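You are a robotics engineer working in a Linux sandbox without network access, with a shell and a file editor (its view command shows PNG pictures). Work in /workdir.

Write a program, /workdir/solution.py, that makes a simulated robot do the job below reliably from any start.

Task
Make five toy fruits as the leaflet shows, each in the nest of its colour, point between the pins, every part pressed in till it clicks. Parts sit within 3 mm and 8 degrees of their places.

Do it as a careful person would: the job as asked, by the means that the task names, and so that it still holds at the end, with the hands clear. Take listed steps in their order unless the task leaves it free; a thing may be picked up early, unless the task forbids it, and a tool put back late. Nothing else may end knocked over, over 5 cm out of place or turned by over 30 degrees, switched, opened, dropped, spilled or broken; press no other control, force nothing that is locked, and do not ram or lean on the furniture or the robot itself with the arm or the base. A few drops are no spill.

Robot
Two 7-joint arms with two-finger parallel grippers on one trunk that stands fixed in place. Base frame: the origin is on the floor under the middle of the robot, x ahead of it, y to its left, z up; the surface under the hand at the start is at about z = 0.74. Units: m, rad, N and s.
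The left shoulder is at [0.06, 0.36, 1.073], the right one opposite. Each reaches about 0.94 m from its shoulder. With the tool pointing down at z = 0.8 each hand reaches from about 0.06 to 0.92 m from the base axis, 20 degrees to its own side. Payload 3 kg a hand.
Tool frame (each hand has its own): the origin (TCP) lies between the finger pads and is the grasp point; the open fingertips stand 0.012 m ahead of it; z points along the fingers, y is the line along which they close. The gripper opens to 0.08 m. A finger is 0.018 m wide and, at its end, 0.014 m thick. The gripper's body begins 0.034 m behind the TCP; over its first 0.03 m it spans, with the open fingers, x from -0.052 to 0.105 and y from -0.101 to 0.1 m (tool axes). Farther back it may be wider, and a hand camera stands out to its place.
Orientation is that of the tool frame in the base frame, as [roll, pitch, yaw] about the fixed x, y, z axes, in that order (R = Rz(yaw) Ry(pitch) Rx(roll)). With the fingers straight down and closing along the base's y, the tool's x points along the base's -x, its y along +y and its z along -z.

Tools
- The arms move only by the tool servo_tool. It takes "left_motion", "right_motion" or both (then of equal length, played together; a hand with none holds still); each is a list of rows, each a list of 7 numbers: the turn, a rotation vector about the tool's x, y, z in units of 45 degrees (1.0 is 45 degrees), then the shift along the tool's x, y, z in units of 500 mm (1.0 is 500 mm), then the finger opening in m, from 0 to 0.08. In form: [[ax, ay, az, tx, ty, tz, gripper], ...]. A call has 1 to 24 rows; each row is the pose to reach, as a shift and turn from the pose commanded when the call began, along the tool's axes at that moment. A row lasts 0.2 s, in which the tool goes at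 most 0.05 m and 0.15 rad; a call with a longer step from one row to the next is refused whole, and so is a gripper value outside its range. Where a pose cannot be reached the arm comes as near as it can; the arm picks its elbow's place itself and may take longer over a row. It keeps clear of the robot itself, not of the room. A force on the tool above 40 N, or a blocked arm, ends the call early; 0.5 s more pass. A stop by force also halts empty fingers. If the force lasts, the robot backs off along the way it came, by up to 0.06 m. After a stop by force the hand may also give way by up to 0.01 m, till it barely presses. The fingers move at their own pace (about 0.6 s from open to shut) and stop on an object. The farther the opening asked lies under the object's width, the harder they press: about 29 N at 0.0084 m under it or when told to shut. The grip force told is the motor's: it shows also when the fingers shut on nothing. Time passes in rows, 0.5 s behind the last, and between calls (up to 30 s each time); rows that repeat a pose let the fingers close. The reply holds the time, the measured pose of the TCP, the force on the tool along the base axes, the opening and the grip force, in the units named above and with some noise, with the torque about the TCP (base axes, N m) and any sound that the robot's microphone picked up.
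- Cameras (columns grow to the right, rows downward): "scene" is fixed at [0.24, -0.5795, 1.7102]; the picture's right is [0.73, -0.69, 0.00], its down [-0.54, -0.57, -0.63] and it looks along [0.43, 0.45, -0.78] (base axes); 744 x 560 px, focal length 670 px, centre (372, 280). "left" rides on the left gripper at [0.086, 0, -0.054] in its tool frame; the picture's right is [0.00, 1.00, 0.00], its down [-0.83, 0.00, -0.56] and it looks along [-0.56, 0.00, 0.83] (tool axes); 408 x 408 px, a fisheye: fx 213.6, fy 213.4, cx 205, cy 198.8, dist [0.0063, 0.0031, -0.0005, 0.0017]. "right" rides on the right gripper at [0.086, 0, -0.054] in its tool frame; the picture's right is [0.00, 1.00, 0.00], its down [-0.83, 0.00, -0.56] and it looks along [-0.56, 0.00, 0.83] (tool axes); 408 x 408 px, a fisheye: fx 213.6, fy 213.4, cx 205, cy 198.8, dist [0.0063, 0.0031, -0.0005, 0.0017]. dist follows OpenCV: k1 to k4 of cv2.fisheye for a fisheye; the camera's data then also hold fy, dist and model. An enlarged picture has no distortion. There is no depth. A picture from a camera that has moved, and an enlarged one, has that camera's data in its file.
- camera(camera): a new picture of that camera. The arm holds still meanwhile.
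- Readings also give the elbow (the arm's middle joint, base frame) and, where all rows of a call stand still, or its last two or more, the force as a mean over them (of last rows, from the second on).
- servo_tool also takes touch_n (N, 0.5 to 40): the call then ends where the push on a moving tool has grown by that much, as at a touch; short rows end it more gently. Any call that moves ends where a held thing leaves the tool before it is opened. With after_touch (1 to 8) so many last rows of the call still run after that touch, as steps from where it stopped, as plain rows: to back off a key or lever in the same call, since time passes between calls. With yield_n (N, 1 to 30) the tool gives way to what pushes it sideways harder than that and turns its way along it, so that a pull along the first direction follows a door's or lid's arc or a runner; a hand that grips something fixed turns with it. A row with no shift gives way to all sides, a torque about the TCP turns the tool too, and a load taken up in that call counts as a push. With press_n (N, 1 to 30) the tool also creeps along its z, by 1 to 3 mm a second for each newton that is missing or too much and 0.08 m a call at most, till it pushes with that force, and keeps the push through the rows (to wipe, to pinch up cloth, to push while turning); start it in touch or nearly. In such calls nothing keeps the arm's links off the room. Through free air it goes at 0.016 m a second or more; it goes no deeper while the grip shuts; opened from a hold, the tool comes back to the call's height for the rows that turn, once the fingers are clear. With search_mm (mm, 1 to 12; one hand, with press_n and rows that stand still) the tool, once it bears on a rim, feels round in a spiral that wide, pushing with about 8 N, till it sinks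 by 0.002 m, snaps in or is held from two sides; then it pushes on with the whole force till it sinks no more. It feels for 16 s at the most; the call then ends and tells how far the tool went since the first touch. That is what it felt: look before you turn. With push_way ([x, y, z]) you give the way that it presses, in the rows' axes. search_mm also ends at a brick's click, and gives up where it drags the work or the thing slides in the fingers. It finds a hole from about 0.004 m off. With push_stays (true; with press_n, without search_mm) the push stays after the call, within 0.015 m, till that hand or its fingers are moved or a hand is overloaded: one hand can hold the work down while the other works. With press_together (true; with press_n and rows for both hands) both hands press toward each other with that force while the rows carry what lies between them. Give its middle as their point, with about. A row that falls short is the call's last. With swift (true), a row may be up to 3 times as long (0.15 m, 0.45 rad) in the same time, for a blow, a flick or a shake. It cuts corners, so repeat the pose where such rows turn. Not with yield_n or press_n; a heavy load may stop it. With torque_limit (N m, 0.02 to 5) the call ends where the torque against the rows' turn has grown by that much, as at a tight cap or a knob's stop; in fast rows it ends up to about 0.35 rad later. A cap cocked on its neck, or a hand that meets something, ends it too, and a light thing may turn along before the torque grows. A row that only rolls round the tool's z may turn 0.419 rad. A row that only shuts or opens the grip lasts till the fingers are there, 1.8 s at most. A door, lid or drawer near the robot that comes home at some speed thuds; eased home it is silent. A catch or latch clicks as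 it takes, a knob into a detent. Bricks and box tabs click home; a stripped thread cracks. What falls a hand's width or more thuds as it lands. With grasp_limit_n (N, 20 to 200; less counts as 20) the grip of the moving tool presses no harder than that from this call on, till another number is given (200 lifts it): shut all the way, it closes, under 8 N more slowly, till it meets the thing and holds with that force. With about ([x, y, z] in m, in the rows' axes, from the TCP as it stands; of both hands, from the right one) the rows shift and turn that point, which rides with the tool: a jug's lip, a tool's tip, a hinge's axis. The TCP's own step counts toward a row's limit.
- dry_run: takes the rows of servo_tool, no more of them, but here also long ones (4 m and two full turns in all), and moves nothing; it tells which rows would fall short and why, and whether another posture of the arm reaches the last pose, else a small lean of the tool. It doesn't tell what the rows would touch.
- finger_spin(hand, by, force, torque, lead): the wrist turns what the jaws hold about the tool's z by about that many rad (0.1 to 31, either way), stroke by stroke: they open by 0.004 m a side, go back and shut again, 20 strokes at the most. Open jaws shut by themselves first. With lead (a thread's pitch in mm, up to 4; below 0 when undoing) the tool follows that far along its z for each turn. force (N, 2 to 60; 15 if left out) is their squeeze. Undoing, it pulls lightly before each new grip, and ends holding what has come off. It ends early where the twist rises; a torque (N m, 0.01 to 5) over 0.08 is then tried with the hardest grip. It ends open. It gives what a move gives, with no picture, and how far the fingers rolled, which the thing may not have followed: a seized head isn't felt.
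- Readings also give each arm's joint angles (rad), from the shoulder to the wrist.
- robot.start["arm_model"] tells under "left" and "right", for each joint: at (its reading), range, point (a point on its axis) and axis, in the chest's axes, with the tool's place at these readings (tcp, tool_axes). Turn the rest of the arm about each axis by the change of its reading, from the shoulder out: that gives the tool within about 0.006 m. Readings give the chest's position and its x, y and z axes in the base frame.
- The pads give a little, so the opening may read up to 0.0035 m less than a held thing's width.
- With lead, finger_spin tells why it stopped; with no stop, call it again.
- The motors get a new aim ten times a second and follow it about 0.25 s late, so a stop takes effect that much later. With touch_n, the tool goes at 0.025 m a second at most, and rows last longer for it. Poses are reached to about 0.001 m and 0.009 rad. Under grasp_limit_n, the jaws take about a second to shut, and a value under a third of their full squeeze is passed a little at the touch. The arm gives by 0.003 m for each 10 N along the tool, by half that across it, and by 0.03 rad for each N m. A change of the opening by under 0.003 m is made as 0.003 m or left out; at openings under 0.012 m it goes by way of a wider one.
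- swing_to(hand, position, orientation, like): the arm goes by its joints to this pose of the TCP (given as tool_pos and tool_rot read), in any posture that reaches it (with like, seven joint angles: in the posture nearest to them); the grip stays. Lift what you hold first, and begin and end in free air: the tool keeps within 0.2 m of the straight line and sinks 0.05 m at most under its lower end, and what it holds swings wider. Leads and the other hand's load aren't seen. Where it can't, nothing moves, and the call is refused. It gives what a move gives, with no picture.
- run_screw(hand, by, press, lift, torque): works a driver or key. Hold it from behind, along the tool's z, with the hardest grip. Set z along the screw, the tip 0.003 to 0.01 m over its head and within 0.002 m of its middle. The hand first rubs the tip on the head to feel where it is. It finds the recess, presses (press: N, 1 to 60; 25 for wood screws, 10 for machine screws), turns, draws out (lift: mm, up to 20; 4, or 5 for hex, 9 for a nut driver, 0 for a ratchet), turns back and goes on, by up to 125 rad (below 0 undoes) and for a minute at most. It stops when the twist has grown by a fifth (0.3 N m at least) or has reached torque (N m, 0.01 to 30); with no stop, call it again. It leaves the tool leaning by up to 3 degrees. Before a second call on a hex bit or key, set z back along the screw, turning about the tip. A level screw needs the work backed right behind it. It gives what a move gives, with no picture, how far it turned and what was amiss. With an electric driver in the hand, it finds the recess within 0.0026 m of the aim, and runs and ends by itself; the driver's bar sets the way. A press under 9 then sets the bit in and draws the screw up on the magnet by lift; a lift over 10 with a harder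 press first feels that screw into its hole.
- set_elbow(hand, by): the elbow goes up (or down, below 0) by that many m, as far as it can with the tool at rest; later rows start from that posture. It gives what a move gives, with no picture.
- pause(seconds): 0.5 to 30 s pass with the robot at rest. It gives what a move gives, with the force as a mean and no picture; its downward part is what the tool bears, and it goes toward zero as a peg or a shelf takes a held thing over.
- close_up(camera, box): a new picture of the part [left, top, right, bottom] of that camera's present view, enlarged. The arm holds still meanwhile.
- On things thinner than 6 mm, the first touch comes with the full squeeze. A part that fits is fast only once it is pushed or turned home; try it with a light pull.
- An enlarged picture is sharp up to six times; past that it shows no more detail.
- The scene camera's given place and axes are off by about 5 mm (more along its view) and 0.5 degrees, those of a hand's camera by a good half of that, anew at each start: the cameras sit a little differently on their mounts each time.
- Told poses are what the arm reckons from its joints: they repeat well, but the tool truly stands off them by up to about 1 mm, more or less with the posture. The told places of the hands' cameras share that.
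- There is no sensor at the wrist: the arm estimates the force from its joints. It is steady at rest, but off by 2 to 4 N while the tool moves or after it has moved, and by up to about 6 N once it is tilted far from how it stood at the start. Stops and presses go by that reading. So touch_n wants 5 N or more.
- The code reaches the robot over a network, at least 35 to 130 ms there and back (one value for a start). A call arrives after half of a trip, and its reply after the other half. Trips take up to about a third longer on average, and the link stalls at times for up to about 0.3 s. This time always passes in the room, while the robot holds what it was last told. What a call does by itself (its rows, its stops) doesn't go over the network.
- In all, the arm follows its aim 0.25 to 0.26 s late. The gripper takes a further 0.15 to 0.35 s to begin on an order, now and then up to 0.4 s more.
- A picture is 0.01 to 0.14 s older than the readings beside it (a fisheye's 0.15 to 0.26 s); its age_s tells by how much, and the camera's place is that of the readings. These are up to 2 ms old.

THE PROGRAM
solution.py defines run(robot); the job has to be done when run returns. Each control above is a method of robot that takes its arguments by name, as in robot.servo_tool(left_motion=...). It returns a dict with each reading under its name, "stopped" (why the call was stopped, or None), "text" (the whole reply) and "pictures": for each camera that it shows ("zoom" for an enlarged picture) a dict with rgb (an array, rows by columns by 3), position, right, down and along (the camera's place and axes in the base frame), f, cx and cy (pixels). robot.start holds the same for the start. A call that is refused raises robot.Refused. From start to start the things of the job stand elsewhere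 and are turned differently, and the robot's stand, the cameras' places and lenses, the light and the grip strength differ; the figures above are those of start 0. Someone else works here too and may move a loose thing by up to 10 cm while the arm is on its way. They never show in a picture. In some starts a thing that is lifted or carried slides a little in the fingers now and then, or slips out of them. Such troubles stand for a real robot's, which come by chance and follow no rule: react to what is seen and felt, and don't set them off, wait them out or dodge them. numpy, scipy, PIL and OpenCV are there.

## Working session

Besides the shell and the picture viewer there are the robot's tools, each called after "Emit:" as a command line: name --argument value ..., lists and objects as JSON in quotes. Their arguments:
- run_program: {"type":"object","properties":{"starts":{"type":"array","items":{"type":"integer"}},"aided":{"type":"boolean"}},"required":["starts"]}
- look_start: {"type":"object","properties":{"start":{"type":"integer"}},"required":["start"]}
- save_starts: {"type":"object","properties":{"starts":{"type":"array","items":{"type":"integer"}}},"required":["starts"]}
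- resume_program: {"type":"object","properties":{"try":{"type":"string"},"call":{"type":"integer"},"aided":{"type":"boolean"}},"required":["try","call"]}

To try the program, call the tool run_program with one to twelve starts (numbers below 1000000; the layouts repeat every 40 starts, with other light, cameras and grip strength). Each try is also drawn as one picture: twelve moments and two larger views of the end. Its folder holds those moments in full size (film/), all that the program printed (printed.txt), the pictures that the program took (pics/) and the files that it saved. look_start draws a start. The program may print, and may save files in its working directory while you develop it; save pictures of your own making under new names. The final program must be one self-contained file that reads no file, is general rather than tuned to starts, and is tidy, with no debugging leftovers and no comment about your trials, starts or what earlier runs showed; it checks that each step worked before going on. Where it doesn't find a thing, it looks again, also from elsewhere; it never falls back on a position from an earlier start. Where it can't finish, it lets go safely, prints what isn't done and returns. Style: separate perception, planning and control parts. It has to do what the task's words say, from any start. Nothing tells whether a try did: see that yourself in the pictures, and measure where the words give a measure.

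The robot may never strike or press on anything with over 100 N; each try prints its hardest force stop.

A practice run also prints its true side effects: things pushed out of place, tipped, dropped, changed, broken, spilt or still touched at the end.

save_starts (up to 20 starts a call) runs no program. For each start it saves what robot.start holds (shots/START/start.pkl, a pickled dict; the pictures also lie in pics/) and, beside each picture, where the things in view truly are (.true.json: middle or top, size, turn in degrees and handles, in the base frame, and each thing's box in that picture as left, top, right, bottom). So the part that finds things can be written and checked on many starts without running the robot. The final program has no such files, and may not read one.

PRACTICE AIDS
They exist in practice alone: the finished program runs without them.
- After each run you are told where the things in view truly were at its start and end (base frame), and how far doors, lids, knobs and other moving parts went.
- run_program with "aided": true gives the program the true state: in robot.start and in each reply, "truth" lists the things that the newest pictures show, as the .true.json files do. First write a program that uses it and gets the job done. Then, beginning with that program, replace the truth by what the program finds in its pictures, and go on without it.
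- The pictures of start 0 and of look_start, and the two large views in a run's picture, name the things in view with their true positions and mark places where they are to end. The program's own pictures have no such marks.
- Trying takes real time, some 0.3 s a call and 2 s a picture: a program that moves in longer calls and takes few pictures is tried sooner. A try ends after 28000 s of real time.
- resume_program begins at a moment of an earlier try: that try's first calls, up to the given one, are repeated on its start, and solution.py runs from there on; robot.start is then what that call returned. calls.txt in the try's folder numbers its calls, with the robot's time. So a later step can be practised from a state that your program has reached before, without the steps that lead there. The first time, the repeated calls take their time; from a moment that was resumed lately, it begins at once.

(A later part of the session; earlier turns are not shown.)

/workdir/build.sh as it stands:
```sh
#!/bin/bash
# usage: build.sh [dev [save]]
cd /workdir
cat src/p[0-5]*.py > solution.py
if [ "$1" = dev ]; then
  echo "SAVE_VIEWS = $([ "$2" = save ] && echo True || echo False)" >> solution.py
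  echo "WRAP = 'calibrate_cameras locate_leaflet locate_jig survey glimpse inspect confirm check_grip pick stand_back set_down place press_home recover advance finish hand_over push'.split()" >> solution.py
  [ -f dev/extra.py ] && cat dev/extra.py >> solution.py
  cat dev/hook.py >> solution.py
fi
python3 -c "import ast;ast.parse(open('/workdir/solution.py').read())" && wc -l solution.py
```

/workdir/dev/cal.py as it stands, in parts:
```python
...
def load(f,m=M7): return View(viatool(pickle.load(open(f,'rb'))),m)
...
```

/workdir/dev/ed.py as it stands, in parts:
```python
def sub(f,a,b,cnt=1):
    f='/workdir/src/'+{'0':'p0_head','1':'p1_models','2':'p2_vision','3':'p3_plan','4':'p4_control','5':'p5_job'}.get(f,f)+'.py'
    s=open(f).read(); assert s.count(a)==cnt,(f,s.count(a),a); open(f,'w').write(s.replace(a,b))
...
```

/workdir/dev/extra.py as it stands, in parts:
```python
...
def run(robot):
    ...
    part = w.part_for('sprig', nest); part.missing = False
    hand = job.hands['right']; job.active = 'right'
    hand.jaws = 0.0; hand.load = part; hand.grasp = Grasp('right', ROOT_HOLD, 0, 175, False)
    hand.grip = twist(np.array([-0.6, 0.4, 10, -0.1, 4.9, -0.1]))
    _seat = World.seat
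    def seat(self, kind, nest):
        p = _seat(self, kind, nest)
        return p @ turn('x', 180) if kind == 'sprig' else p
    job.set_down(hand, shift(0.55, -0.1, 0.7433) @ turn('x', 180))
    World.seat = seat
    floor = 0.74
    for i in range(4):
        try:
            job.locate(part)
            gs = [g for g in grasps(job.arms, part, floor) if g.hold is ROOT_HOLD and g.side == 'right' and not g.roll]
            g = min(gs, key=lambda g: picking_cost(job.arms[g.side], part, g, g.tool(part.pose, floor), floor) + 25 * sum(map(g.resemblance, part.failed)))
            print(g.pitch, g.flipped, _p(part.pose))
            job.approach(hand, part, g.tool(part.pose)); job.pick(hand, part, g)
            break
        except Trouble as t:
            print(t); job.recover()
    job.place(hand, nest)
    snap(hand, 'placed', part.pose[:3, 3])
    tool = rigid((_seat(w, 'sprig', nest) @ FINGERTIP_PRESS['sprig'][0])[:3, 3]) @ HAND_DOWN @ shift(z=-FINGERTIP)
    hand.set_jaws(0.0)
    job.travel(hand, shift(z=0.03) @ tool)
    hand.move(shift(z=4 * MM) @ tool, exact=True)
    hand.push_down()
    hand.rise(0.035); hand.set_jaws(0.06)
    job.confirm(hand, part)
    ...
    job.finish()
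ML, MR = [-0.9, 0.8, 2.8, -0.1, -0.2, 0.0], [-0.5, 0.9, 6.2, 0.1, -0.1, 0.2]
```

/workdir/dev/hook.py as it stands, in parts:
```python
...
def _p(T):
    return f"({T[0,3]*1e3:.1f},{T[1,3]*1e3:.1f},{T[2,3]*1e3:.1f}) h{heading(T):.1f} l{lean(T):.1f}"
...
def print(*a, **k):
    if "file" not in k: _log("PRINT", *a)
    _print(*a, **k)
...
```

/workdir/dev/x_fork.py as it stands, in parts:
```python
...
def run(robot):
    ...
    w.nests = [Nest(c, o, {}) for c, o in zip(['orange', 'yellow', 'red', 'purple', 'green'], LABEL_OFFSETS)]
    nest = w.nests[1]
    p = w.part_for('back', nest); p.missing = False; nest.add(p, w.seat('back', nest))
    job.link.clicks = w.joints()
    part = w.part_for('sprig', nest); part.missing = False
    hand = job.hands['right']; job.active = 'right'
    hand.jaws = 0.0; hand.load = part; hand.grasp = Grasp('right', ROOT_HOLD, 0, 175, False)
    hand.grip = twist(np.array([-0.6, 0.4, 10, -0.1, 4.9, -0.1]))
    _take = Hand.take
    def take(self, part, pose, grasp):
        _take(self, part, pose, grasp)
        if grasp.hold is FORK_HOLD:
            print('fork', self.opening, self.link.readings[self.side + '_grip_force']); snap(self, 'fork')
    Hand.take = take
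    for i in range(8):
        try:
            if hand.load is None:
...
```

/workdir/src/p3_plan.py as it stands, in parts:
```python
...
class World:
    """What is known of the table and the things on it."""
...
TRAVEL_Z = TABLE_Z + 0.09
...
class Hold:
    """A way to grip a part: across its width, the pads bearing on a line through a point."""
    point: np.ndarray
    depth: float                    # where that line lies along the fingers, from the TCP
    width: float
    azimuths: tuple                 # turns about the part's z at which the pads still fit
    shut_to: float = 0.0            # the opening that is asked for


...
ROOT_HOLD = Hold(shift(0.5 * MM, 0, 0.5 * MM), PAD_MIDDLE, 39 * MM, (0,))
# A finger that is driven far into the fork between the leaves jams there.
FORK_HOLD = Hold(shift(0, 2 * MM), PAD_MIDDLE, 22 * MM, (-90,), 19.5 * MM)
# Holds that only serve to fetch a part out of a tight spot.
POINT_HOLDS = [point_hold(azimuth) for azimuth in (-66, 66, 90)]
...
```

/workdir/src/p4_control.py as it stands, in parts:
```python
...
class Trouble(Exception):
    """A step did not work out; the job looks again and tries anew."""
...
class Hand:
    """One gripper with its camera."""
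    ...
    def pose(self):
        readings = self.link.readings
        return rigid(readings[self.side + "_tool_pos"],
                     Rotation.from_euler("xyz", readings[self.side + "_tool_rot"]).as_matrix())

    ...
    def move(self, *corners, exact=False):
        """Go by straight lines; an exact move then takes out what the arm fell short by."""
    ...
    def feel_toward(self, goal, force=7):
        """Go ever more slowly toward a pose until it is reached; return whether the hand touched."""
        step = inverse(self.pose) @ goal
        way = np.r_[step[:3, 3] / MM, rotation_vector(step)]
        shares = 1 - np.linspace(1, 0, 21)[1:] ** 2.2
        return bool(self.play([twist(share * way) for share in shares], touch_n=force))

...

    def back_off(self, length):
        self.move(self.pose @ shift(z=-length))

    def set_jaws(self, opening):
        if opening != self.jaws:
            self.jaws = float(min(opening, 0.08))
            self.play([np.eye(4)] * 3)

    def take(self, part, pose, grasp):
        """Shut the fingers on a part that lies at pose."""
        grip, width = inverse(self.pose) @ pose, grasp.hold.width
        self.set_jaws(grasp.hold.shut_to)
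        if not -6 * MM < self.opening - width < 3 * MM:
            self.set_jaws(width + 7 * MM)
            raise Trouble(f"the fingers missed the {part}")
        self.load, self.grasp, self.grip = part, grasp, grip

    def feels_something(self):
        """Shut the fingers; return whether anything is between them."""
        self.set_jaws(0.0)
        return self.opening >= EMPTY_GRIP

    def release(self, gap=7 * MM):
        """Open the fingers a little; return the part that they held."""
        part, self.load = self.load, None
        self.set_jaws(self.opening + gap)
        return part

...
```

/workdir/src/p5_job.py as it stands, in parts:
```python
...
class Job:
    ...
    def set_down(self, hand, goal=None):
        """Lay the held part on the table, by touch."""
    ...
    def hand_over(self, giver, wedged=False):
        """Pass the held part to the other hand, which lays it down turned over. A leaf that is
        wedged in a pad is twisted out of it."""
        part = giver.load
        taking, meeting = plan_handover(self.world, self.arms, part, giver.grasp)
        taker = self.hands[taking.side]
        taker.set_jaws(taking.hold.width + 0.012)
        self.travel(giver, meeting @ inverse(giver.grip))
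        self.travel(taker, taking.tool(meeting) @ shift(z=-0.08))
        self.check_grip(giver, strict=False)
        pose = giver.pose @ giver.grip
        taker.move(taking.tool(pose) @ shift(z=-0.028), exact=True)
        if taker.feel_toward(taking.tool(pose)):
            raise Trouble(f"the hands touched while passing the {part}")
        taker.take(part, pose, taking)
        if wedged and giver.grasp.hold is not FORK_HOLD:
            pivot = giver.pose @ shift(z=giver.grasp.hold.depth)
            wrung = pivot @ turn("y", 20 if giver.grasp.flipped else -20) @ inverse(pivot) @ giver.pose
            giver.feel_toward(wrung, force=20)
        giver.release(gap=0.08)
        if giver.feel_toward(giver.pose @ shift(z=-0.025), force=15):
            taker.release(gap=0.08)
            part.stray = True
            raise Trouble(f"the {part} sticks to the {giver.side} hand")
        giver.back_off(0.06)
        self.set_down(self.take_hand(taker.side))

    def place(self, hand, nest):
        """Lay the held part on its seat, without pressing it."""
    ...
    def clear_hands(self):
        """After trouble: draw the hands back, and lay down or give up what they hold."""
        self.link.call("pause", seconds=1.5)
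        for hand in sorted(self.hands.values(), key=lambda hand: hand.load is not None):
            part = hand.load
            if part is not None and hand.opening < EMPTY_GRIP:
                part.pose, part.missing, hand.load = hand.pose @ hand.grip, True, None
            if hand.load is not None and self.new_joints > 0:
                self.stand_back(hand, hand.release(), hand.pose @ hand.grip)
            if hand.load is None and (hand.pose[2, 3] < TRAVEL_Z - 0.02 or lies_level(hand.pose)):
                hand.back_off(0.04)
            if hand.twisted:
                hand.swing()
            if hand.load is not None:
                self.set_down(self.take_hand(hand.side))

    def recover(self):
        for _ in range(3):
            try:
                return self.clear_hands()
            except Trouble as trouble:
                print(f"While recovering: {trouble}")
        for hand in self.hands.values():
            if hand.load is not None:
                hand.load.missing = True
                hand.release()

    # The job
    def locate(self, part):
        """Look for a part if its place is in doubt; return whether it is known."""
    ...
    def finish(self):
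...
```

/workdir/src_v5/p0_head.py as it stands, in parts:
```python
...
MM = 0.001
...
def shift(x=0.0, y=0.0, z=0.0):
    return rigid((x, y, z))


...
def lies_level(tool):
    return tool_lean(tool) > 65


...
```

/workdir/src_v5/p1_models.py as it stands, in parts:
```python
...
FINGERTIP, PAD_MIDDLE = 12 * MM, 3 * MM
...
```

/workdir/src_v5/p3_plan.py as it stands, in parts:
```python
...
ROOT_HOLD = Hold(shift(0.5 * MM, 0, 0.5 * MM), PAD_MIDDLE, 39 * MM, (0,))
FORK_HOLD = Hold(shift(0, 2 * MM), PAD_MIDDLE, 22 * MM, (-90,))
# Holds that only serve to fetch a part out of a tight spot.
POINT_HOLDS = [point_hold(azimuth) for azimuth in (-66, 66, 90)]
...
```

View /tmp/m.png

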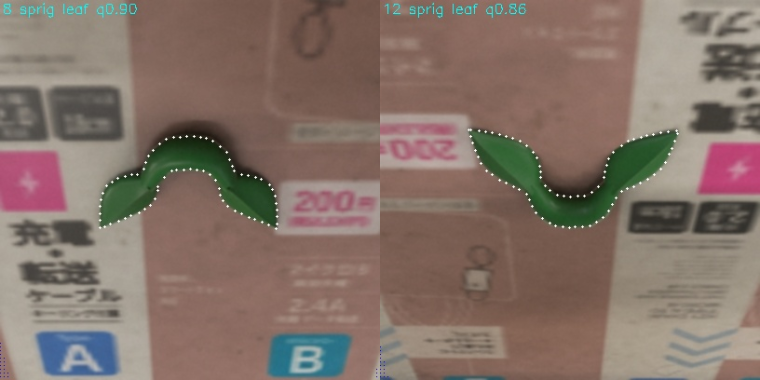

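```bash
cd /workdir && python3 - <<'E'
s=open('dev/extra.py').read()
a=s.index("    job.set_down(hand, shift(0.55"); b=s.index("    job.place(hand, nest)")
s=s[:a]+"    World.seat = seat\n"+s[b:]
open('dev/extra.py','w').write(s)
E
./build.sh dev
```

```text
2003 solution.py
```

Emit:
resume_program --try "060_start80" --call 890

```text
start 80: the program ran to its end; ended at 1459 s after 34 calls; force stops 0; side effects: none; picture: runs/064_start80/film.png
truly, at the start (base frame, m): orange back shell middle [0.614, 0.143, 0.752], turned -50.0 degrees; dark leaf sprig middle [0.813, -0.034, 0.758], turned -76.0 degrees; orange face shell middle [0.836, -0.474, 0.768], turned -118.0 degrees; yellow back shell middle [0.747, 0.11, 0.752], turned -90.0 degrees; dark leaf sprig middle [0.823, -0.094, 0.758], turned -87.0 degrees; yellow face shell middle [0.895, -0.51, 0.768], turned -63.0 degrees; red back shell middle [0.633, 0.086, 0.752], turned -5.0 degrees; dark leaf sprig middle [0.834, -0.156, 0.758], turned -78.0 degrees; red face shell middle [0.774, -0.461, 0.768], turned -88.0 degrees; purple back shell middle [0.719, 0.169, 0.752], turned 85.0 degrees; dark leaf sprig middle [0.844, -0.218, 0.758], turned -72.0 degrees; purple face shell middle [0.775, -0.529, 0.768], turned -148.0 degrees; green back shell middle [0.68, 0.123, 0.752], turned -135.0 degrees; dark leaf sprig middle [0.854, -0.278, 0.758], turned -83.0 degrees; green face shell middle [0.839, -0.537, 0.768], turned -83.0 degrees; sprig rest middle [0.833, -0.156, 0.748], turned -80.0 degrees
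truly, at the end (base frame, m): orange back shell middle [0.728, -0.06, 0.762], turned -92.0 degrees; dark leaf sprig middle [0.705, -0.06, 0.771], turned -91.0 degrees; orange face shell middle [0.728, -0.06, 0.78], turned -91.0 degrees; yellow back shell middle [0.728, -0.122, 0.762], turned -89.0 degrees; dark leaf sprig middle [0.696, -0.121, 0.759], turned 99.0 degrees; yellow face shell middle [0.895, -0.51, 0.768], turned -63.0 degrees; red back shell middle [0.728, -0.184, 0.762], turned -92.0 degrees; dark leaf sprig middle [0.834, -0.156, 0.758], turned -78.0 degrees; red face shell middle [0.774, -0.461, 0.768], turned -88.0 degrees; purple back shell middle [0.728, -0.246, 0.762], turned -91.0 degrees; dark leaf sprig middle [0.844, -0.218, 0.758], turned -72.0 degrees; purple face shell middle [0.775, -0.529, 0.768], turned -148.0 degrees; green back shell middle [0.728, -0.308, 0.762], turned -91.0 degrees; dark leaf sprig middle [0.854, -0.278, 0.758], turned -83.0 degrees; green face shell middle [0.839, -0.537, 0.768], turned -83.0 degrees; blender jug middle [0.665, 0.7, 0.776], turned -90.0 degrees
clicks 0
Not done: orange back, orange sprig, orange face, yellow sprig, yellow face, red back, red sprig, red face, purple back, purple sprig, purple face, green back, green sprig, green face
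calls 34 time 1458.8 elbow -0.3731 33
```

```bash
cd /workdir && cat runs/064*/log.txt | cut -c1-260 | head -60; ls runs/064_start80; python3 - <<'E'
import cv2,glob,numpy as np
fs=sorted(glob.glob('/workdir/runs/064_start80/s0*.jpg')+glob.glob('/workdir/runs/064_start80/ov*.jpg'),key=lambda f:f[-8:])
ims=[cv2.resize(cv2.imread(f),(380,380)) for f in fs]
while len(ims)%4: ims.append(0*ims[0])
cv2.imwrite('/tmp/m.png',np.vstack([np.hstack(ims[i:i+4]) for i in range(0,len(ims),4)]))
E
```

```text
[   0    0.0] place right yellow
[   4 1407.8]   seat yellow q0.78 (724.5,-122.0,769.5) h0.0 l0.0 -> (725.1,-122.2,770.0) h1.0 l0.0 
[   4 1407.8] check_grip right
[   5 1407.8]   find1 sprig leaf q0.83 (729.4,-122.4,818.1) h-0.4 l179.6  0.1s
[   5 1407.8]   find1 sprig leaf q0.78 (729.5,-122.2,818.0) h-2.1 l178.1  0.3s
[   5 1407.8]   slide d[ 1.6 -0.2 -0.9] r[ 0. -0. -0.] 0.036
[   7 1414.4]    call servo_tool {'touch_n': 8}  [] [-0.5, 0.9, -0.5] [0.705, -0.1226, 0.7852] 0.036
[  14 1423.3] stand_back right sprig 
[  16 1426.3] confirm right sprig
[  16 1426.3]   joints right [-0.15, 0.906, 0.627, 1.508, -0.541, 0.991, -2.519]
[  17 1426.3]   find1 sprig leaf q0.00 (705.1,-122.5,771.0) h0.5 l180.0  0.0s
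[  25 1443.3]    call servo_tool {'press_n': 16}  [] [-4.6, 1.2, 16.2] [0.7097, -0.1215, 0.7889] 0.0
[  26 1446.0]    call servo_tool {'press_n': 23}  [] [-7.3, 2.0, 23.4] [0.7102, -0.1203, 0.7886] 0.0
[  27 1448.6]    call servo_tool {'press_n': 30}  [] [-10.7, 3.1, 30.3] [0.7101, -0.1183, 0.7888] 0.0
[  30 1453.1] confirm right sprig
[  30 1453.1]   joints right [0.332, 0.756, 0.028, 1.609, -0.03, 0.771, 0.37]
[  31 1453.1]   find1 sprig leaf q0.55 (694.5,-120.4,761.8) h8.3 l172.0  0.3s
[  32 1453.1] PRINT clicks 0
[  32 1453.1] finish
[  32 1453.1] PRINT Not done: orange back, orange sprig, orange face, yellow sprig, yellow face, red back, red sprig, red face, purple back, purple sprig, purple face, green back, green sprig, green face
[  34 1458.8] END cpu 1.738290954
calls.txt
film
film.png
log.txt
ov0004.jpg
ov0005.jpg
ov0017.jpg
ov0031.jpg
pics
printed.txt
s0018.jpg
s0032.jpg
seat0004.pkl
solution.py
```

View /tmp/m.png

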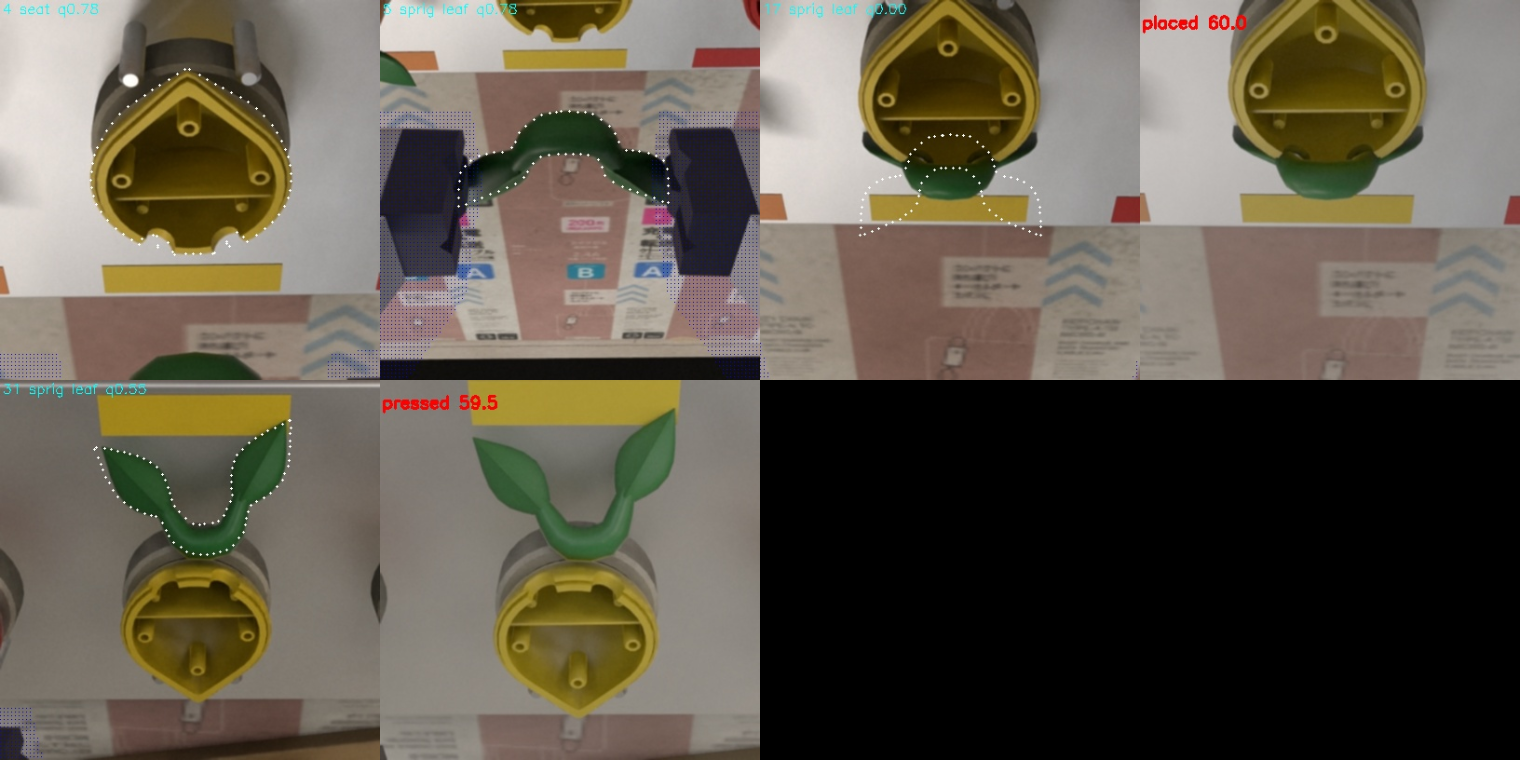

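```bash
cd /workdir/dev && mv extra.py x_upside.py && cat ed.py && python3 - <<'E'
from ed import *
sub('3','''    azimuths: tuple                 # turns about the part's z at which the pads still fit
    shut_to: float = 0.0            # the opening that is asked for
''','''    azimuths: tuple                 # turns about the part's z at which the pads still fit
''')
sub('3','''# A finger that is driven far into the fork between the leaves jams there.
FORK_HOLD = Hold(shift(0, 2 * MM), PAD_MIDDLE, 22 * MM, (-90,), 19.5 * MM)
''','''FORK_HOLD = Hold(shift(0, 2 * MM), PAD_MIDDLE, 22 * MM, (-90,))
''')
sub('4','self.set_jaws(grasp.hold.shut_to)','self.set_jaws(0.0)')
sub('4','''    def back_off(self, length):
        self.move(self.pose @ shift(z=-length))
''','''    def back_off(self, length):
        """Draw back along the fingers; return whether something held on to the hand."""
        return self.feel_toward(self.pose @ shift(z=-length), force=15)
''')
sub('5','''        if giver.feel_toward(giver.pose @ shift(z=-0.025), force=15):
            taker.release(gap=0.08)
            part.stray = True
            raise Trouble(f"the {part} sticks to the {giver.side} hand")
        giver.back_off(0.06)
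''','''        if giver.back_off(0.025):
            taker.release(gap=0.08)
            part.stray = True
            raise Trouble(f"the {part} sticks to the {giver.side} hand")
        giver.move(giver.pose @ shift(z=-0.06))
''')
sub('5','''            if hand.load is None and (hand.pose[2, 3] < TRAVEL_Z - 0.02 or lies_level(hand.pose)):
                hand.back_off(0.04)
''','''            at_work = hand.pose[2, 3] < TRAVEL_Z - 0.02 or lies_level(hand.pose)
            if hand.load is None and at_work and hand.back_off(0.04):
                self.let_go()
                raise Trouble(f"the {hand.side} hand is caught")
''')
sub('5','''    def recover(self):
        for _ in range(3):
            try:
                return self.clear_hands()
            except Trouble as trouble:
                print(f"While recovering: {trouble}")
        for hand in self.hands.values():
            if hand.load is not None:
                hand.load.missing = True
                hand.release()
''','''    def let_go(self):
        for hand in self.hands.values():
            if hand.load is not None:
                hand.load.missing = True
                hand.release(gap=0.03)

    def recover(self):
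        for _ in range(3):
            try:
                return self.clear_hands()
            except Trouble as trouble:
                print(f"While recovering: {trouble}")
        self.let_go()
''')
E
grep -n "back_off" ../src/*.py; cd .. && ./build.sh dev; sed -n 1,420p src/p2*.py
```

```text
def sub(f,a,b,cnt=1):
    f='/workdir/src/'+{'0':'p0_head','1':'p1_models','2':'p2_vision','3':'p3_plan','4':'p4_control','5':'p5_job'}.get(f,f)+'.py'
    s=open(f).read(); assert s.count(a)==cnt,(f,s.count(a),a); open(f,'w').write(s.replace(a,b))
def cut(f,a,b,new):
    f='/workdir/src/'+{'0':'p0_head','1':'p1_models','2':'p2_vision','3':'p3_plan','4':'p4_control','5':'p5_job'}.get(f,f)+'.py'
    s=open(f).read(); assert s.count(a)==1,(f,s.count(a),a); i=s.index(a); j=s.index(b,i+1) if b else len(s); open(f,'w').write(s[:i]+new+s[j:])
../src/p4_control.py:114:    def back_off(self, length):
../src/p5_job.py:309:        if giver.back_off(0.025):
../src/p5_job.py:387:            if hand.load is None and at_work and hand.back_off(0.04):
1957 solution.py


# ---------------------------------------------------------------------------------------
# Perception
# ---------------------------------------------------------------------------------------

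# Hue, its half range and the least saturation of each colour, after white balance.
COLOURS = {"red": (1.5, 12, 0.44), "orange": (23.5, 8.5, 0.45), "yellow": (51.5, 10.5, 0.45),
           "green": (82, 17, 0.36), "leaf": (130, 25, 0.28), "purple": (271, 24, 0.3)}
FRUIT_COLOURS = [colour for colour in COLOURS if colour != "leaf"]
POOR_FIT, FAIR_FIT, GOOD_FIT = 0.3, 0.62, 0.78


def ramp(values, middle, width):
    return np.clip(0.5 + (values - middle) / width, 0, 1).astype(np.float32)


def sample(image, pixels):
    pixels = pixels.astype(np.float32)
    return cv2.remap(image, pixels[..., 0], pixels[..., 1], cv2.INTER_LINEAR)


def white_balance(rgb):
    """The tint of the palest things in a picture."""
    pixels = cv2.blur(rgb, (3, 3)).reshape(-1, 3).astype(np.float32)
    paleness = pixels.min(1)
    low, high = np.percentile(paleness, [88, 98])
    white = pixels[(paleness >= low) & (paleness <= high)].mean(0)
    return white / white.mean()


class View:
    """An enlarged picture with the pose of the camera that took it."""

    def __init__(self, picture, pose, white):
        self.pose = pose
        self.focal = picture["f"]
        self.centre = np.array([picture["cx"], picture["cy"]]) - 0.5
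        self.image = cv2.GaussianBlur(picture["rgb"].astype(np.float32), (0, 0), 0.7) / white
        self.size = np.array(self.image.shape[1::-1])
        self.hsv = cv2.cvtColor(cv2.GaussianBlur(self.image, (0, 0), 0.8) + 2, cv2.COLOR_RGB2HSV)
        self.blind = np.zeros(self.image.shape[:2], np.uint8)

    def without(self, clouds):
        """The same view, blind to what lies before or behind the hulls of some point clouds."""
        view = copy.copy(self)
        view.blind = self.blind.copy()
        for cloud in clouds:
            pixels = self.project(cloud[self.depth(cloud) > 0.02])
            if len(pixels):
                cv2.fillConvexPoly(view.blind, cv2.convexHull(np.rint(pixels).astype(np.int32)), 1)
        return view

    def project(self, points):
        local = transform(inverse(self.pose), points)
        return local[..., :2] / np.maximum(local[..., 2:], MM) * self.focal + self.centre

    def ray(self, pixel):
        """Direction through a pixel, of unit depth."""
        return self.pose[:3, :3] @ np.r_[(pixel - self.centre) / self.focal, 1]

    def depth(self, point):
        return (point - self.pose[:3, 3]) @ self.pose[:3, 2]

    def scale(self, point):
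        """Pixels per m at a point."""
        return self.focal / max(self.depth(point), 0.01)

    def shows(self, pixels, margin=6):
        column, row = np.moveaxis(np.clip(pixels, 0, self.size - 1).astype(int), -1, 0)
        inside = np.all((pixels > margin) & (pixels < self.size - margin), axis=-1)
        return inside & (self.blind[row, column] == 0)

    def likeness(self, colour):
        """How much each pixel is of a named colour, of any colour, or dark: 0 to 1."""
        hue, saturation, value = np.moveaxis(self.hsv, -1, 0)
        if colour == "dark":
            return ramp(-np.log(value + 10), -4.4, 1.3)
        if colour == "any":
            return ramp(saturation, 0.28, 0.25)
        middle, half_range, least = COLOURS[colour]
        off = np.abs((hue - middle + 180) % 360 - 180)
        return ramp(-off, -half_range, 6) * ramp(saturation, least, 0.3)


class Wire:
    """Straight edges, given in mm, with the thing to the left of each as it is seen."""

    def __init__(self, edges):
        start, end = np.moveaxis(np.array(edges, float) * MM, 1, 0)
        self.points = np.vstack([start + t * (end - start) for t in np.linspace(0.1, 0.9, 9)])
        self.tangents = np.tile(unit(end - start), (9, 1))

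    def outline(self, view, pose):
        ahead, here = (view.project(transform(pose, self.points + step * self.tangents))
                       for step in (0.1 * MM, 0))
        return self.points, unit(ahead - here) @ [[0, 1], [-1, 0]]


class Solid:
    """A dense cloud of surface points whose silhouette is matched with pictures."""

    def __init__(self, points):
        self.points = thin_out(points, 0.2 * MM)
        self.coarse = thin_out(points, 0.8 * MM)
        self.sparse = thin_out(points, 3.5 * MM)

    def outline(self, view, pose):
        """The points that lie on the silhouette, and its outward normals there."""
        pixels = view.project(transform(pose, self.points))
        cell = 0.35 * MM * view.scale(pose[:3, 3])
        corner = pixels.min(0) - 4 * cell
        cells = np.clip(np.rint((pixels - corner) / cell), 0, 600).astype(int)
        mask = fill(cells, cells.max(0) + 5)
        contour = max(cv2.findContours(mask, cv2.RETR_EXTERNAL, cv2.CHAIN_APPROX_NONE)[0], key=len)
        contour = contour[:, 0].astype(float)
        tangents = gaussian_filter1d(contour, 2.0, axis=0, order=1, mode="wrap")[::2]
        normals = unit(tangents) @ [[0, 1], [-1, 0]]
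        inner = cv2.erode(mask, np.ones((5, 5), np.uint8))
        outer = np.flatnonzero(inner[cells[:, 1], cells[:, 0]] == 0)
        nearest = cKDTree(pixels[outer]).query(corner + (contour[::2] + 2.5 * normals) * cell)[1]
        return self.points[outer[nearest]], normals


def fill(cells, size):
    """A mask of the given size that covers the cells and the gaps between them."""
    cells = cells[np.all((cells >= 0) & (cells < size), axis=1)]
    mask = np.zeros(size[::-1], np.uint8)
    mask[cells[:, 1], cells[:, 0]] = 1
    return cv2.morphologyEx(mask, cv2.MORPH_CLOSE, np.ones((3, 3), np.uint8))


SHAPES = {"back": Solid(shell_points(True)), "face": Solid(shell_points(False)),
          "sprig": Solid(sprig_points())}


def find_edges(view, likeness, pixels, normals, span):
    """Distance along each normal to the edge where the colour ends, and whether one is there."""
    steps = np.arange(-span - 16, span + 6.01, 0.5)
    lines = pixels[:, None] + normals[:, None] * steps[:, None]
    contrast = np.linalg.norm(gaussian_filter1d(sample(view.image, lines), 1.5, 1, 1), axis=2)
    colour = sample(likeness, lines)
    fading = np.maximum(-gaussian_filter1d(colour, 5, 1, 1), 0)
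    # Sheen makes the colour fade a little before the true edge.
    faded = lfilter([0.07], [1, -0.93], fading) * (1 - gaussian_filter1d(colour, 3, 1))
    fading = np.maximum(fading, faded)
    peak = (contrast * fading)[:, 32:-12].argmax(1) + 32
    rows = np.arange(len(pixels))
    around = np.arange(-1, 2)
    for _ in range(4):
        climb = contrast[rows[:, None], peak[:, None] + around].argmax(1) - 1
        peak = peak + climb
    before, top, after = contrast[rows[:, None], peak[:, None] + around].T
    fine = np.clip(0.5 * (before - after) / np.minimum(before - 2 * top + after, -1e-6), -0.5, 0.5)
    return steps[peak] + 0.5 * fine, fading[rows, peak] > 0.004


@dataclass
class Fit:
    pose: np.ndarray
    quality: float      # share of the model's outline that lies on an edge of the picture


def fit_outline(views, shape, colour, guess, spread, search=2.5, visible=None):
    """Refine a pose until the shape's outline lies on the edges of the colour.

    spread says how far the pose may stray from the guess (mm and degrees, along the guess's
    own axes), search how far off the edges may lie at first (mm). visible picks the model
    points that nothing hides.
    """
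    likenesses = [view.likeness(colour) for view in views]
    change, stiffness = np.zeros(6), (0.3 / np.array(spread)) ** 2
    for reach in (search, search, search / 2, search / 2, 0.8, 0.5, 0.5):
        pose, matches, expected = guess @ twist(change), [], 0
        for view, likeness in zip(views, likenesses):
            points, normals = shape.outline(view, pose)
            pixels = view.project(transform(pose, points))
            per_mm = view.scale(transform(pose, points.mean(0))) * MM
            offsets, found = find_edges(view, likeness, pixels, normals, max(2.5, reach * per_mm))
            seen = view.shows(pixels) & (True if visible is None else visible(points))
            found &= seen
            expected += seen.sum()
            edges = pixels + normals * offsets[:, None]
            matches.append((view, points[found], normals[found] / max(per_mm, 4), edges[found]))

        def misfit(six):
            moved = guess @ twist(six)
            return np.concatenate([((view.project(transform(moved, points)) - edges) * normals).sum(1)
                                   for view, points, normals, edges in matches])

        misfits = misfit(change)
        slopes = np.stack([misfit(change + step) - misfits for step in 0.01 * np.eye(6)], 1) / 0.01
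        step = np.zeros(6)
        for width in np.geomspace(reach, max(0.12, reach / 5), 12):
            weighted = slopes.T / (1 + ((misfits + slopes @ step) / width) ** 2)
            step = -np.linalg.solve(weighted @ slopes + np.diag(stiffness),
                                    weighted @ misfits + stiffness * change)
        change = change + step
    return Fit(guess @ twist(change), np.sum(np.abs(misfit(change)) < 0.25) / max(expected, 40))


def best_cover(likeness, cell, view, shape, guess, within):
    """Slide a shape across a coarse picture; return how well it covers the colour at best, and where."""
    origin = view.project(guess[:3, 3])
    pixels = view.project(transform(guess, shape.coarse))
    inside = fill(np.rint((pixels - origin) / cell).astype(int) + 35, np.array([71, 71]))
    band = cv2.dilate(inside, np.ones((7, 7), np.uint8)) - inside
    inside = cv2.erode(inside, cv2.getStructuringElement(cv2.MORPH_CROSS, (3, 3)))
    kernel = inside / max(inside.sum(), 1) - 0.6 * band / max(band.sum(), 1)
    reach = int(within / MM)
    window = cv2.getRectSubPix(likeness, (71 + 2 * reach,) * 2, tuple((origin + 0.5) / cell + 0.5))
    _, score, _, place = cv2.minMaxLoc(cv2.matchTemplate(window, kernel.astype(np.float32), cv2.TM_CCORR))
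    return score, origin + (np.array(place) - reach) * cell


def rough_poses(views, shape, colour, guesses, within, count):
    """Move each guess to where it covers the colour best in all views; return the best few."""
    coarse = []
    for view in views:
        cell = MM * view.scale(guesses[0][:3, 3])
        likeness = np.where(view.blind, np.float32(0.5), view.likeness(colour))
        likeness = cv2.resize(likeness, None, fx=1 / cell, fy=1 / cell, interpolation=cv2.INTER_AREA)
        coarse.append((np.pad(likeness, 1), cell, view))
    ranked = []
    for guess in guesses:
        scores, pixels = zip(*(best_cover(*picture, shape, guess, within) for picture in coarse))
        place = crossing(views, pixels, guess[:3, 3])
        ranked.append((np.mean(scores), rigid(place, guess[:3, :3])))
    chosen = []
    for score, pose in sorted(ranked, key=lambda entry: -entry[0]):
        if score > 0.3 and len(chosen) < count and all(angle(pose, c) > 18 for c in chosen):
            chosen.append(pose)
    return chosen


def crossing(views, pixels, near):
    """Where the rays through a pixel of each view meet; on a single ray, the point nearest to near."""
    matrix, vector = 0.01 * np.eye(3), 0.01 * near
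    for view, pixel in zip(views, pixels):
        ray = unit(view.ray(pixel))
        across = np.eye(3) - np.outer(ray, ray)
        matrix, vector = matrix + across, vector + across @ view.pose[:3, 3]
    return np.linalg.solve(matrix, vector)


def find_part(views, kind, colour, guesses, within, spread=(8, 8, 8, 6, 6, 15), count=3):
    """The best fit of a part near any of the guesses; its quality is 0 if nothing is there."""
    best = Fit(guesses[0], 0.0)
    for _ in range(2):
        for pose in rough_poses(views, SHAPES[kind], colour, guesses, within, count):
            fit = fit_outline(views, SHAPES[kind], colour, pose, np.array(spread))
            best = max(best, fit, key=lambda f: f.quality)
        if not 0.3 < best.quality < 0.85:
            break
        guesses = [rigid(best.pose[:3, 3], guess[:3, :3]) for guess in guesses]
    return best


def find_level(views, kind, colour, spot):
    """The best fit of a part that lies level and the right way up near a spot."""
    return find_part(views, kind, colour, [rigid(spot) @ turn("z", yaw) for yaw in range(0, 360, 10)], 0.025)


def find_tumbled(views, kind, colour, spot):
    """The best fit of a part that may lie in any way near a spot."""
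    heights = np.linspace(-1, 1, 50)
    guesses = [rigid(spot) @ turn("z", 137.5 * index) @ turn("y", np.degrees(np.arccos(height)))
               @ turn("z", yaw) for index, height in enumerate(heights) for yaw in range(0, 360, 24)]
    rough = rough_poses(views, SHAPES[kind], colour, guesses, 0.025, 10)
    if not rough:
        return Fit(rigid(spot), 0.0)
    guesses = [pose @ twist(np.r_[0, 0, 0, nudge]) for pose in rough for nudge in grid(*[[0, -10, 10]] * 3)]
    return find_part(views, kind, colour, guesses, 0.006, (8, 8, 8, 15, 15, 15), 6)


def find_held(view, kind, colour, guess):
    """The fit of a part in the fingers, taken as not having turned unless that fits clearly worse."""
    steady = find_part([view], kind, colour, [guess], 0.004, (1, 0.5, 1, 0.1, 0.1, 0.1))
    turned = find_part([view], kind, colour, around(guess, [-12, 0, 12], [-12, 0, 12]), 0.006,
                       (1, 0.5, 1, 5, 8, 8))
    return turned if turned.quality > steady.quality + 0.07 else steady


def align_groove(view, pose):
    """A face shell's pose, turned about its z axis until its groove lies on the one in the picture."""
    along, across = np.radians(np.mgrid[-62:30:2, -13:13.1:0.5])
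    band = np.stack([np.sin(along) * np.cos(across), np.sin(across), np.cos(along) * np.cos(across)], -1)
    shade = np.log(view.hsv[..., 2] + 10)

    def sharpness(turned):
        profiles = sample(shade, view.project(transform(turned, SHELL_RADIUS * band)))
        slopes = gaussian_filter1d(profiles, 4, axis=1, order=1)[:, 6:-6]
        return np.linalg.norm(unit(slopes - slopes.mean(1, keepdims=True)).mean(0))

    return max((pose @ turn("z", yaw) for yaw in np.arange(-30, 30.1, 0.5)), key=sharpness)


def looks_hollow(view, pose):
    """Whether a shell turns its inside, with the rib and posts, toward the camera."""
    per_mm = MM * view.scale(pose[:3, 3])
    steps = np.arange(-10, 10.1, 0.5)
    pixels = view.project(pose[:3, 3]) + grid(steps, steps).reshape(len(steps), -1, 2) * per_mm
    shade = np.log(cv2.GaussianBlur(view.hsv[..., 2], (0, 0), 0.3 * per_mm) + 10)
    return np.mean(np.hypot(*np.gradient(sample(shade, pixels)))) > 0.034


def around(pose, pitches, yaws):
    """A pose and its neighbours, turned about its own y and z axes."""
    return [pose] + [pose @ turn("y", pitch) @ turn("z", yaw) for pitch in pitches for yaw in yaws]


def on_table(point):
    return (WORK_X[0] < point[0] < WORK_X[1] and WORK_Y[0] < point[1] < WORK_Y[1]
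            and TABLE_Z - 0.01 < point[2] < TABLE_Z + 0.06)


def coloured_spots(view, colour):
    """Places just above the table where a picture shows a good patch of a colour."""
    per_m = view.focal * -view.ray(view.size / 2)[2] / (view.pose[2, 3] - PART_Z)
    mask = ((view.likeness(colour) > 0.6) & (view.blind == 0)).astype(np.uint8)
    mask = cv2.morphologyEx(mask, cv2.MORPH_OPEN, np.ones((3, 3), np.uint8))
    merged = cv2.dilate(mask, np.ones((int(10 * MM * per_m),) * 2, np.uint8))
    count, labels = cv2.connectedComponents(merged)
    spots = []
    for label in range(1, count):
        pixels = np.argwhere((labels == label) & (mask > 0))[:, ::-1]
        ray = view.ray(pixels.mean(0))
        if len(pixels) > (8 * MM * per_m) ** 2 and ray[2] < -0.3:
            spots.append(view.pose[:3, 3] + ray * (PART_Z - view.pose[2, 3]) / ray[2])
    return spots


def identify(view, colour, spot):
    """Kind and fit of a part near a spot, taking it to lie level."""
    kind = "sprig" if colour == "leaf" else "back" if looks_hollow(view, rigid(spot)) else "face"
    return kind, find_level([view], kind, colour, spot)


def calibrate_mount(views, opening):
    """The camera's true pose on the hand, from pictures of both pads given in the tool's frame."""
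    edges = np.array([[(6.65, 2, 11.72), (6.65, 7.5, 11.72)], [(9.15, 9.3, 10), (9.15, 9.3, -4)],
                      [(8, 7.92, -5.75), (-8, 7.92, -5.75)], [(-8.44, 6.5, -5.33), (-8.44, 1.5, -5.33)]])
    edges[..., 1] += opening / 2 / MM
    edges = np.vstack([edges[:, ::-1], edges * [1, -1, 1]]) * MM
    pads = Wire(transform(inverse(CAMERA_MOUNT), edges) / MM)
    fit = Fit(CAMERA_MOUNT, 0.0)
    for search in (8, 2):
        fit = fit_outline(views, pads, "dark", fit.pose, np.array([9, 9, 9, 0.4, 0.4, 0.4]), search)
    return Fit(CAMERA_MOUNT @ inverse(fit.pose) @ CAMERA_MOUNT, fit.quality)


LABEL_OFFSETS = [(2 - index) * NEST_PITCH for index in range(5)]
LABEL_CORNERS = np.array([(-4.5, -20, 0), (-4.5, 20, 0), (4.5, 20, 0), (4.5, -20, 0)])
LABELS = Wire([(LABEL_CORNERS[[k, k - 1]] + [0, offset / MM, 0])
               for offset in LABEL_OFFSETS for k in range(4)])


def rough_jig(views):
    """Pose of the middle label: where five coloured bars stand in a row on a grey plate."""
    cell = 2 * MM
    xs, ys = np.arange(*WORK_X, cell), np.arange(*WORK_Y, cell)
    plane = grid(xs, ys, [LABEL_Z]).reshape(len(xs), len(ys), 3)
    total, weight = np.zeros((2, len(xs), len(ys)), np.float32)
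    for view in views:
        pixels = view.project(plane)
        total += sample(view.likeness("any"), pixels) * view.shows(pixels)
        weight += view.shows(pixels)
    coloured = total / np.maximum(weight, 1)
    offsets = grid(np.arange(-40, 41), np.arange(-80, 81), [0]).reshape(81, 161, 3) * cell
    best = (-1, None)
    for yaw in range(-21, 22, 3):
        x, y, _ = np.moveaxis(transform(turn("z", -yaw), offsets), -1, 0)
        from_label = np.abs(y[..., None] - LABEL_OFFSETS).min(-1)
        bars = (np.abs(x) < 4 * MM) & (from_label < 19 * MM)
        plate = (np.abs(x - 10 * MM) < 14 * MM) & (from_label < 31 * MM) & ~bars
        score = cv2.filter2D(coloured, -1, (bars / bars.sum() - plate / plate.sum()).astype(np.float32))
        place = plane[np.unravel_index(score.argmax(), score.shape)]
        best = max(best, (score.max(), rigid(place) @ turn("z", yaw)), key=lambda entry: entry[0])
    return best[1]


def fit_jig(view, guess, search):
    return fit_outline([view], LABELS, "any", guess, np.array([5, 5, 2, 0.05, 0.05, search / 3]), search)


def label_colours(view, jig):
    """The colour of each label, from left to right."""
    bar = grid(np.linspace(-2, 2, 3), np.linspace(-15, 15, 7), [0])[None] * MM
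    return [max(FRUIT_COLOURS, key=lambda colour: sample(
        view.likeness(colour), view.project(transform(jig @ shift(y=offset), bar))).mean())
        for offset in LABEL_OFFSETS]


def find_leaflet(views):
    """Pose of the middle of the leaflet's foot: the leaning plane on which two pictures agree."""
    cell = 5 * MM
    heights, ys = np.arange(0.02, 0.2, cell), np.arange(-0.65, 0.5, cell)
    sheet = grid(heights, ys, [0]).reshape(len(heights), len(ys), 3)[..., ::-1]
    shades = [np.log(cv2.GaussianBlur(view.image.mean(-1), (0, 0), 1.5) + 10) for view in views]
    width = int(LEAFLET_SIZE[0] / cell)
    best = (-1, None)
    for foot, yaw in grid(np.arange(0.6, 1.15, cell), np.arange(-24, 25, 2)):
        pose = shift(foot, 0, TABLE_Z) @ turn("z", yaw)
        points = transform(pose @ turn("y", LEAFLET_LEAN), sheet)
        slopes = []
        for view, shade in zip(views, shades):
            pixels = view.project(points)
            slope = np.gradient(sample(shade, pixels), axis=1) * view.shows(pixels)
            slopes.append(slope / np.sqrt(cv2.blur(slope ** 2, (5, 5)) + 1e-4))
        agreement = np.convolve((slopes[0] * slopes[1]).mean(0), np.ones(width) / width, "same")
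        best = max(best, (agreement.max(), pose @ shift(y=ys[agreement.argmax()])),
                   key=lambda entry: entry[0])
    return Fit(best[1], best[0])
```

```bash
cd /workdir && sed -n '1148,1162p' runs/061_start80/calls.txt | cut -c1-200; sed -n 180,196p runs/061_start80/log.txt | cut -c1-330
```

```text
1148 1942.1 s close_up
1149 1943.7 s servo_tool
1150 1945.0 s servo_tool
1151 1946.2 s servo_tool
1152 1950.8 s servo_tool
1153 1952.0 s servo_tool
1154 1953.2 s servo_tool
1155 1955.4 s pause
1156 1956.8 s servo_tool
1157 1957.7 s servo_tool
1158 1959.8 s pause
1159 1961.2 s servo_tool
1160 1962.2 s servo_tool
1161 1964.3 s pause
1162 1965.7 s servo_tool
[ 250 1925.2]   grip d[ 0.1 -0.4 12.8] r[ -15.3   -0.1 -179.3] 0.0364
[ 250 1925.2] hand_over right
[ 254 1934.4]    swing [-0.026, 0.075, 0.047, 2.48, 1.501, 1.403, 0.504] [0.1659, -0.3589, 1.3822]
[ 254 1934.4]    call swing_to {'hand': 'right', 'position': [0.5, -0.162, 1.0], 'orientation': [2.6641781467616337, -1.3788951826651508, 2.0418223213621802], 'like': [0, 0.3, 0, 2.3, 1.7, 1.5, -0.8]}  [] [-1.3, -2.4, 1.2] [0.4998, -0.162, 1.0001] 0.0364
[ 256 1939.8]    swing [-0.213, 0.175, 0.195, 2.454, 1.534, 1.55, -1.136] [0.195, 0.3729, 1.3701]
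[ 256 1939.8]    call swing_to {'hand': 'left', 'position': [0.5, 0.162, 1.0], 'orientation': [-1.5707963267948966, 0.08726646259971615, -3.141592653589793], 'like': [0, 0.3, 0, 2.3, 1.7, 1.5, -0.8]}  [] [-4.2, 1.8, -3.2] [0.5002, 0.162, 1.0003] 0.0345
[ 257 1942.0] check_grip right
[ 258 1942.0]   find1 sprig leaf q0.72 (579.8,0.8,889.9) h2.4 l89.8  0.1s
[ 258 1942.0]   find1 sprig leaf q0.86 (579.6,0.5,890.4) h19.9 l88.4  0.1s
[ 258 1942.0]   slide d[ 0.  -0.3 -0.2] r[ 0.6 -1.4  0.8] 0.0364
[ 262 1950.8]    call servo_tool {'touch_n': 7}  [] [-4.2, 2.4, -1.6] [0.5802, 0.0035, 0.8888] 0.0345
[ 263 1952.0]    call servo_tool {} STOPPED stopped in row 1 (right hand): the held thing left the tool; the commanded pose is now the measured one ['heard: thud'] [-4.3, 0.8, -0.9] [0.5799, 0.003, 0.8891] 0.0158
[ 264 1953.2] PRINT the fingers missed the sprig
[ 264 1953.2] recover
[ 265 1955.4]    call pause {'seconds': 1.5}  [] [-4.3, -3.3, 14.5] [0.5798, -0.012, 0.8967] 0.0178
[ 267 1957.7]    call servo_tool {} STOPPED stopped in row 2 (left hand): the force on the tool passed its limit at 49 N (the readings are from after the stop) (hand on the other arm); the commanded pose is now the measured one [] [-5.1, 2.3, -5.1] [0.5761, 0.0247, 0.8912] 0.0283
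[ 267 1957.7] PRINT While recovering: the left arm stopped in row 2 (left hand): the force on the tool passed its limit at 49 N (the readings are from after the stop) (hand on the other arm); the commanded pose is now the measured one
```

```bash
cd /workdir && python3 - <<'E'
s=open('dev/x_fork.py').read()
a=s.index("    _take = Hand.take"); b=s.index("ML, MR = [")
s=s[:a]+'''    job.hands['left'].jaws = 0.029; part.pose = hand.pose @ hand.grip
    job.recover()
    print(job.locate(part), _p(part.pose))
    job.finish()
'''+s[b:]
open('dev/extra.py','w').write(s)
E
./build.sh dev
```

```text
1994 solution.py
```

Emit:
resume_program --try "061_start80" --call 1154

```text
start 80: the program ran to its end; ended at 2036 s after 58 calls; force stops 1, the hardest at 46 N; side effects: none; picture: runs/065_start80/film.png
truly, at the start (base frame, m): orange back shell middle [0.614, 0.143, 0.752], turned -50.0 degrees; dark leaf sprig middle [0.813, -0.034, 0.758], turned -76.0 degrees; orange face shell middle [0.836, -0.474, 0.768], turned -118.0 degrees; yellow back shell middle [0.747, 0.11, 0.752], turned -90.0 degrees; dark leaf sprig middle [0.823, -0.094, 0.758], turned -87.0 degrees; yellow face shell middle [0.895, -0.51, 0.768], turned -63.0 degrees; red back shell middle [0.633, 0.086, 0.752], turned -5.0 degrees; dark leaf sprig middle [0.834, -0.156, 0.758], turned -78.0 degrees; red face shell middle [0.774, -0.461, 0.768], turned -88.0 degrees; purple back shell middle [0.719, 0.169, 0.752], turned 85.0 degrees; dark leaf sprig middle [0.844, -0.218, 0.758], turned -72.0 degrees; purple face shell middle [0.775, -0.529, 0.768], turned -148.0 degrees; green back shell middle [0.68, 0.123, 0.752], turned -135.0 degrees; dark leaf sprig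 middle [0.854, -0.278, 0.758], turned -83.0 degrees; green face shell middle [0.839, -0.537, 0.768], turned -83.0 degrees; sprig rest middle [0.833, -0.156, 0.748], turned -80.0 degrees
truly, at the end (base frame, m): orange back shell middle [0.728, -0.06, 0.762], turned -92.0 degrees; dark leaf sprig middle [0.705, -0.06, 0.771], turned -91.0 degrees; orange face shell middle [0.728, -0.06, 0.78], turned -91.0 degrees; yellow back shell middle [0.728, -0.122, 0.762], turned -89.0 degrees; dark leaf sprig middle [0.58, -0.042, 0.742], turned 110.0 degrees; yellow face shell middle [0.895, -0.51, 0.768], turned -63.0 degrees; red back shell middle [0.728, -0.184, 0.762], turned -92.0 degrees; dark leaf sprig middle [0.834, -0.156, 0.758], turned -78.0 degrees; red face shell middle [0.774, -0.461, 0.768], turned -88.0 degrees; purple back shell middle [0.728, -0.246, 0.762], turned -91.0 degrees; dark leaf sprig middle [0.844, -0.218, 0.758], turned -72.0 degrees; purple face shell middle [0.775, -0.529, 0.768], turned -148.0 degrees; green back shell middle [0.728, -0.308, 0.762], turned -91.0 degrees; dark leaf sprig middle [0.854, -0.278, 0.758], turned -83.0 degrees; green face shell middle [0.839, -0.537, 0.768], turned -83.0 degrees; blender jug middle [0.665, 0.7, 0.776], turned -90.0 degrees
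True (844.6,-217.8,758.1) h17.4 l5.9
Not done: orange back, orange sprig, orange face, yellow sprig, yellow face, red back, red sprig, red face, purple back, purple sprig, purple face, green back, green sprig, green face
calls 58 time 2036.4 elbow -0.3498 13
```

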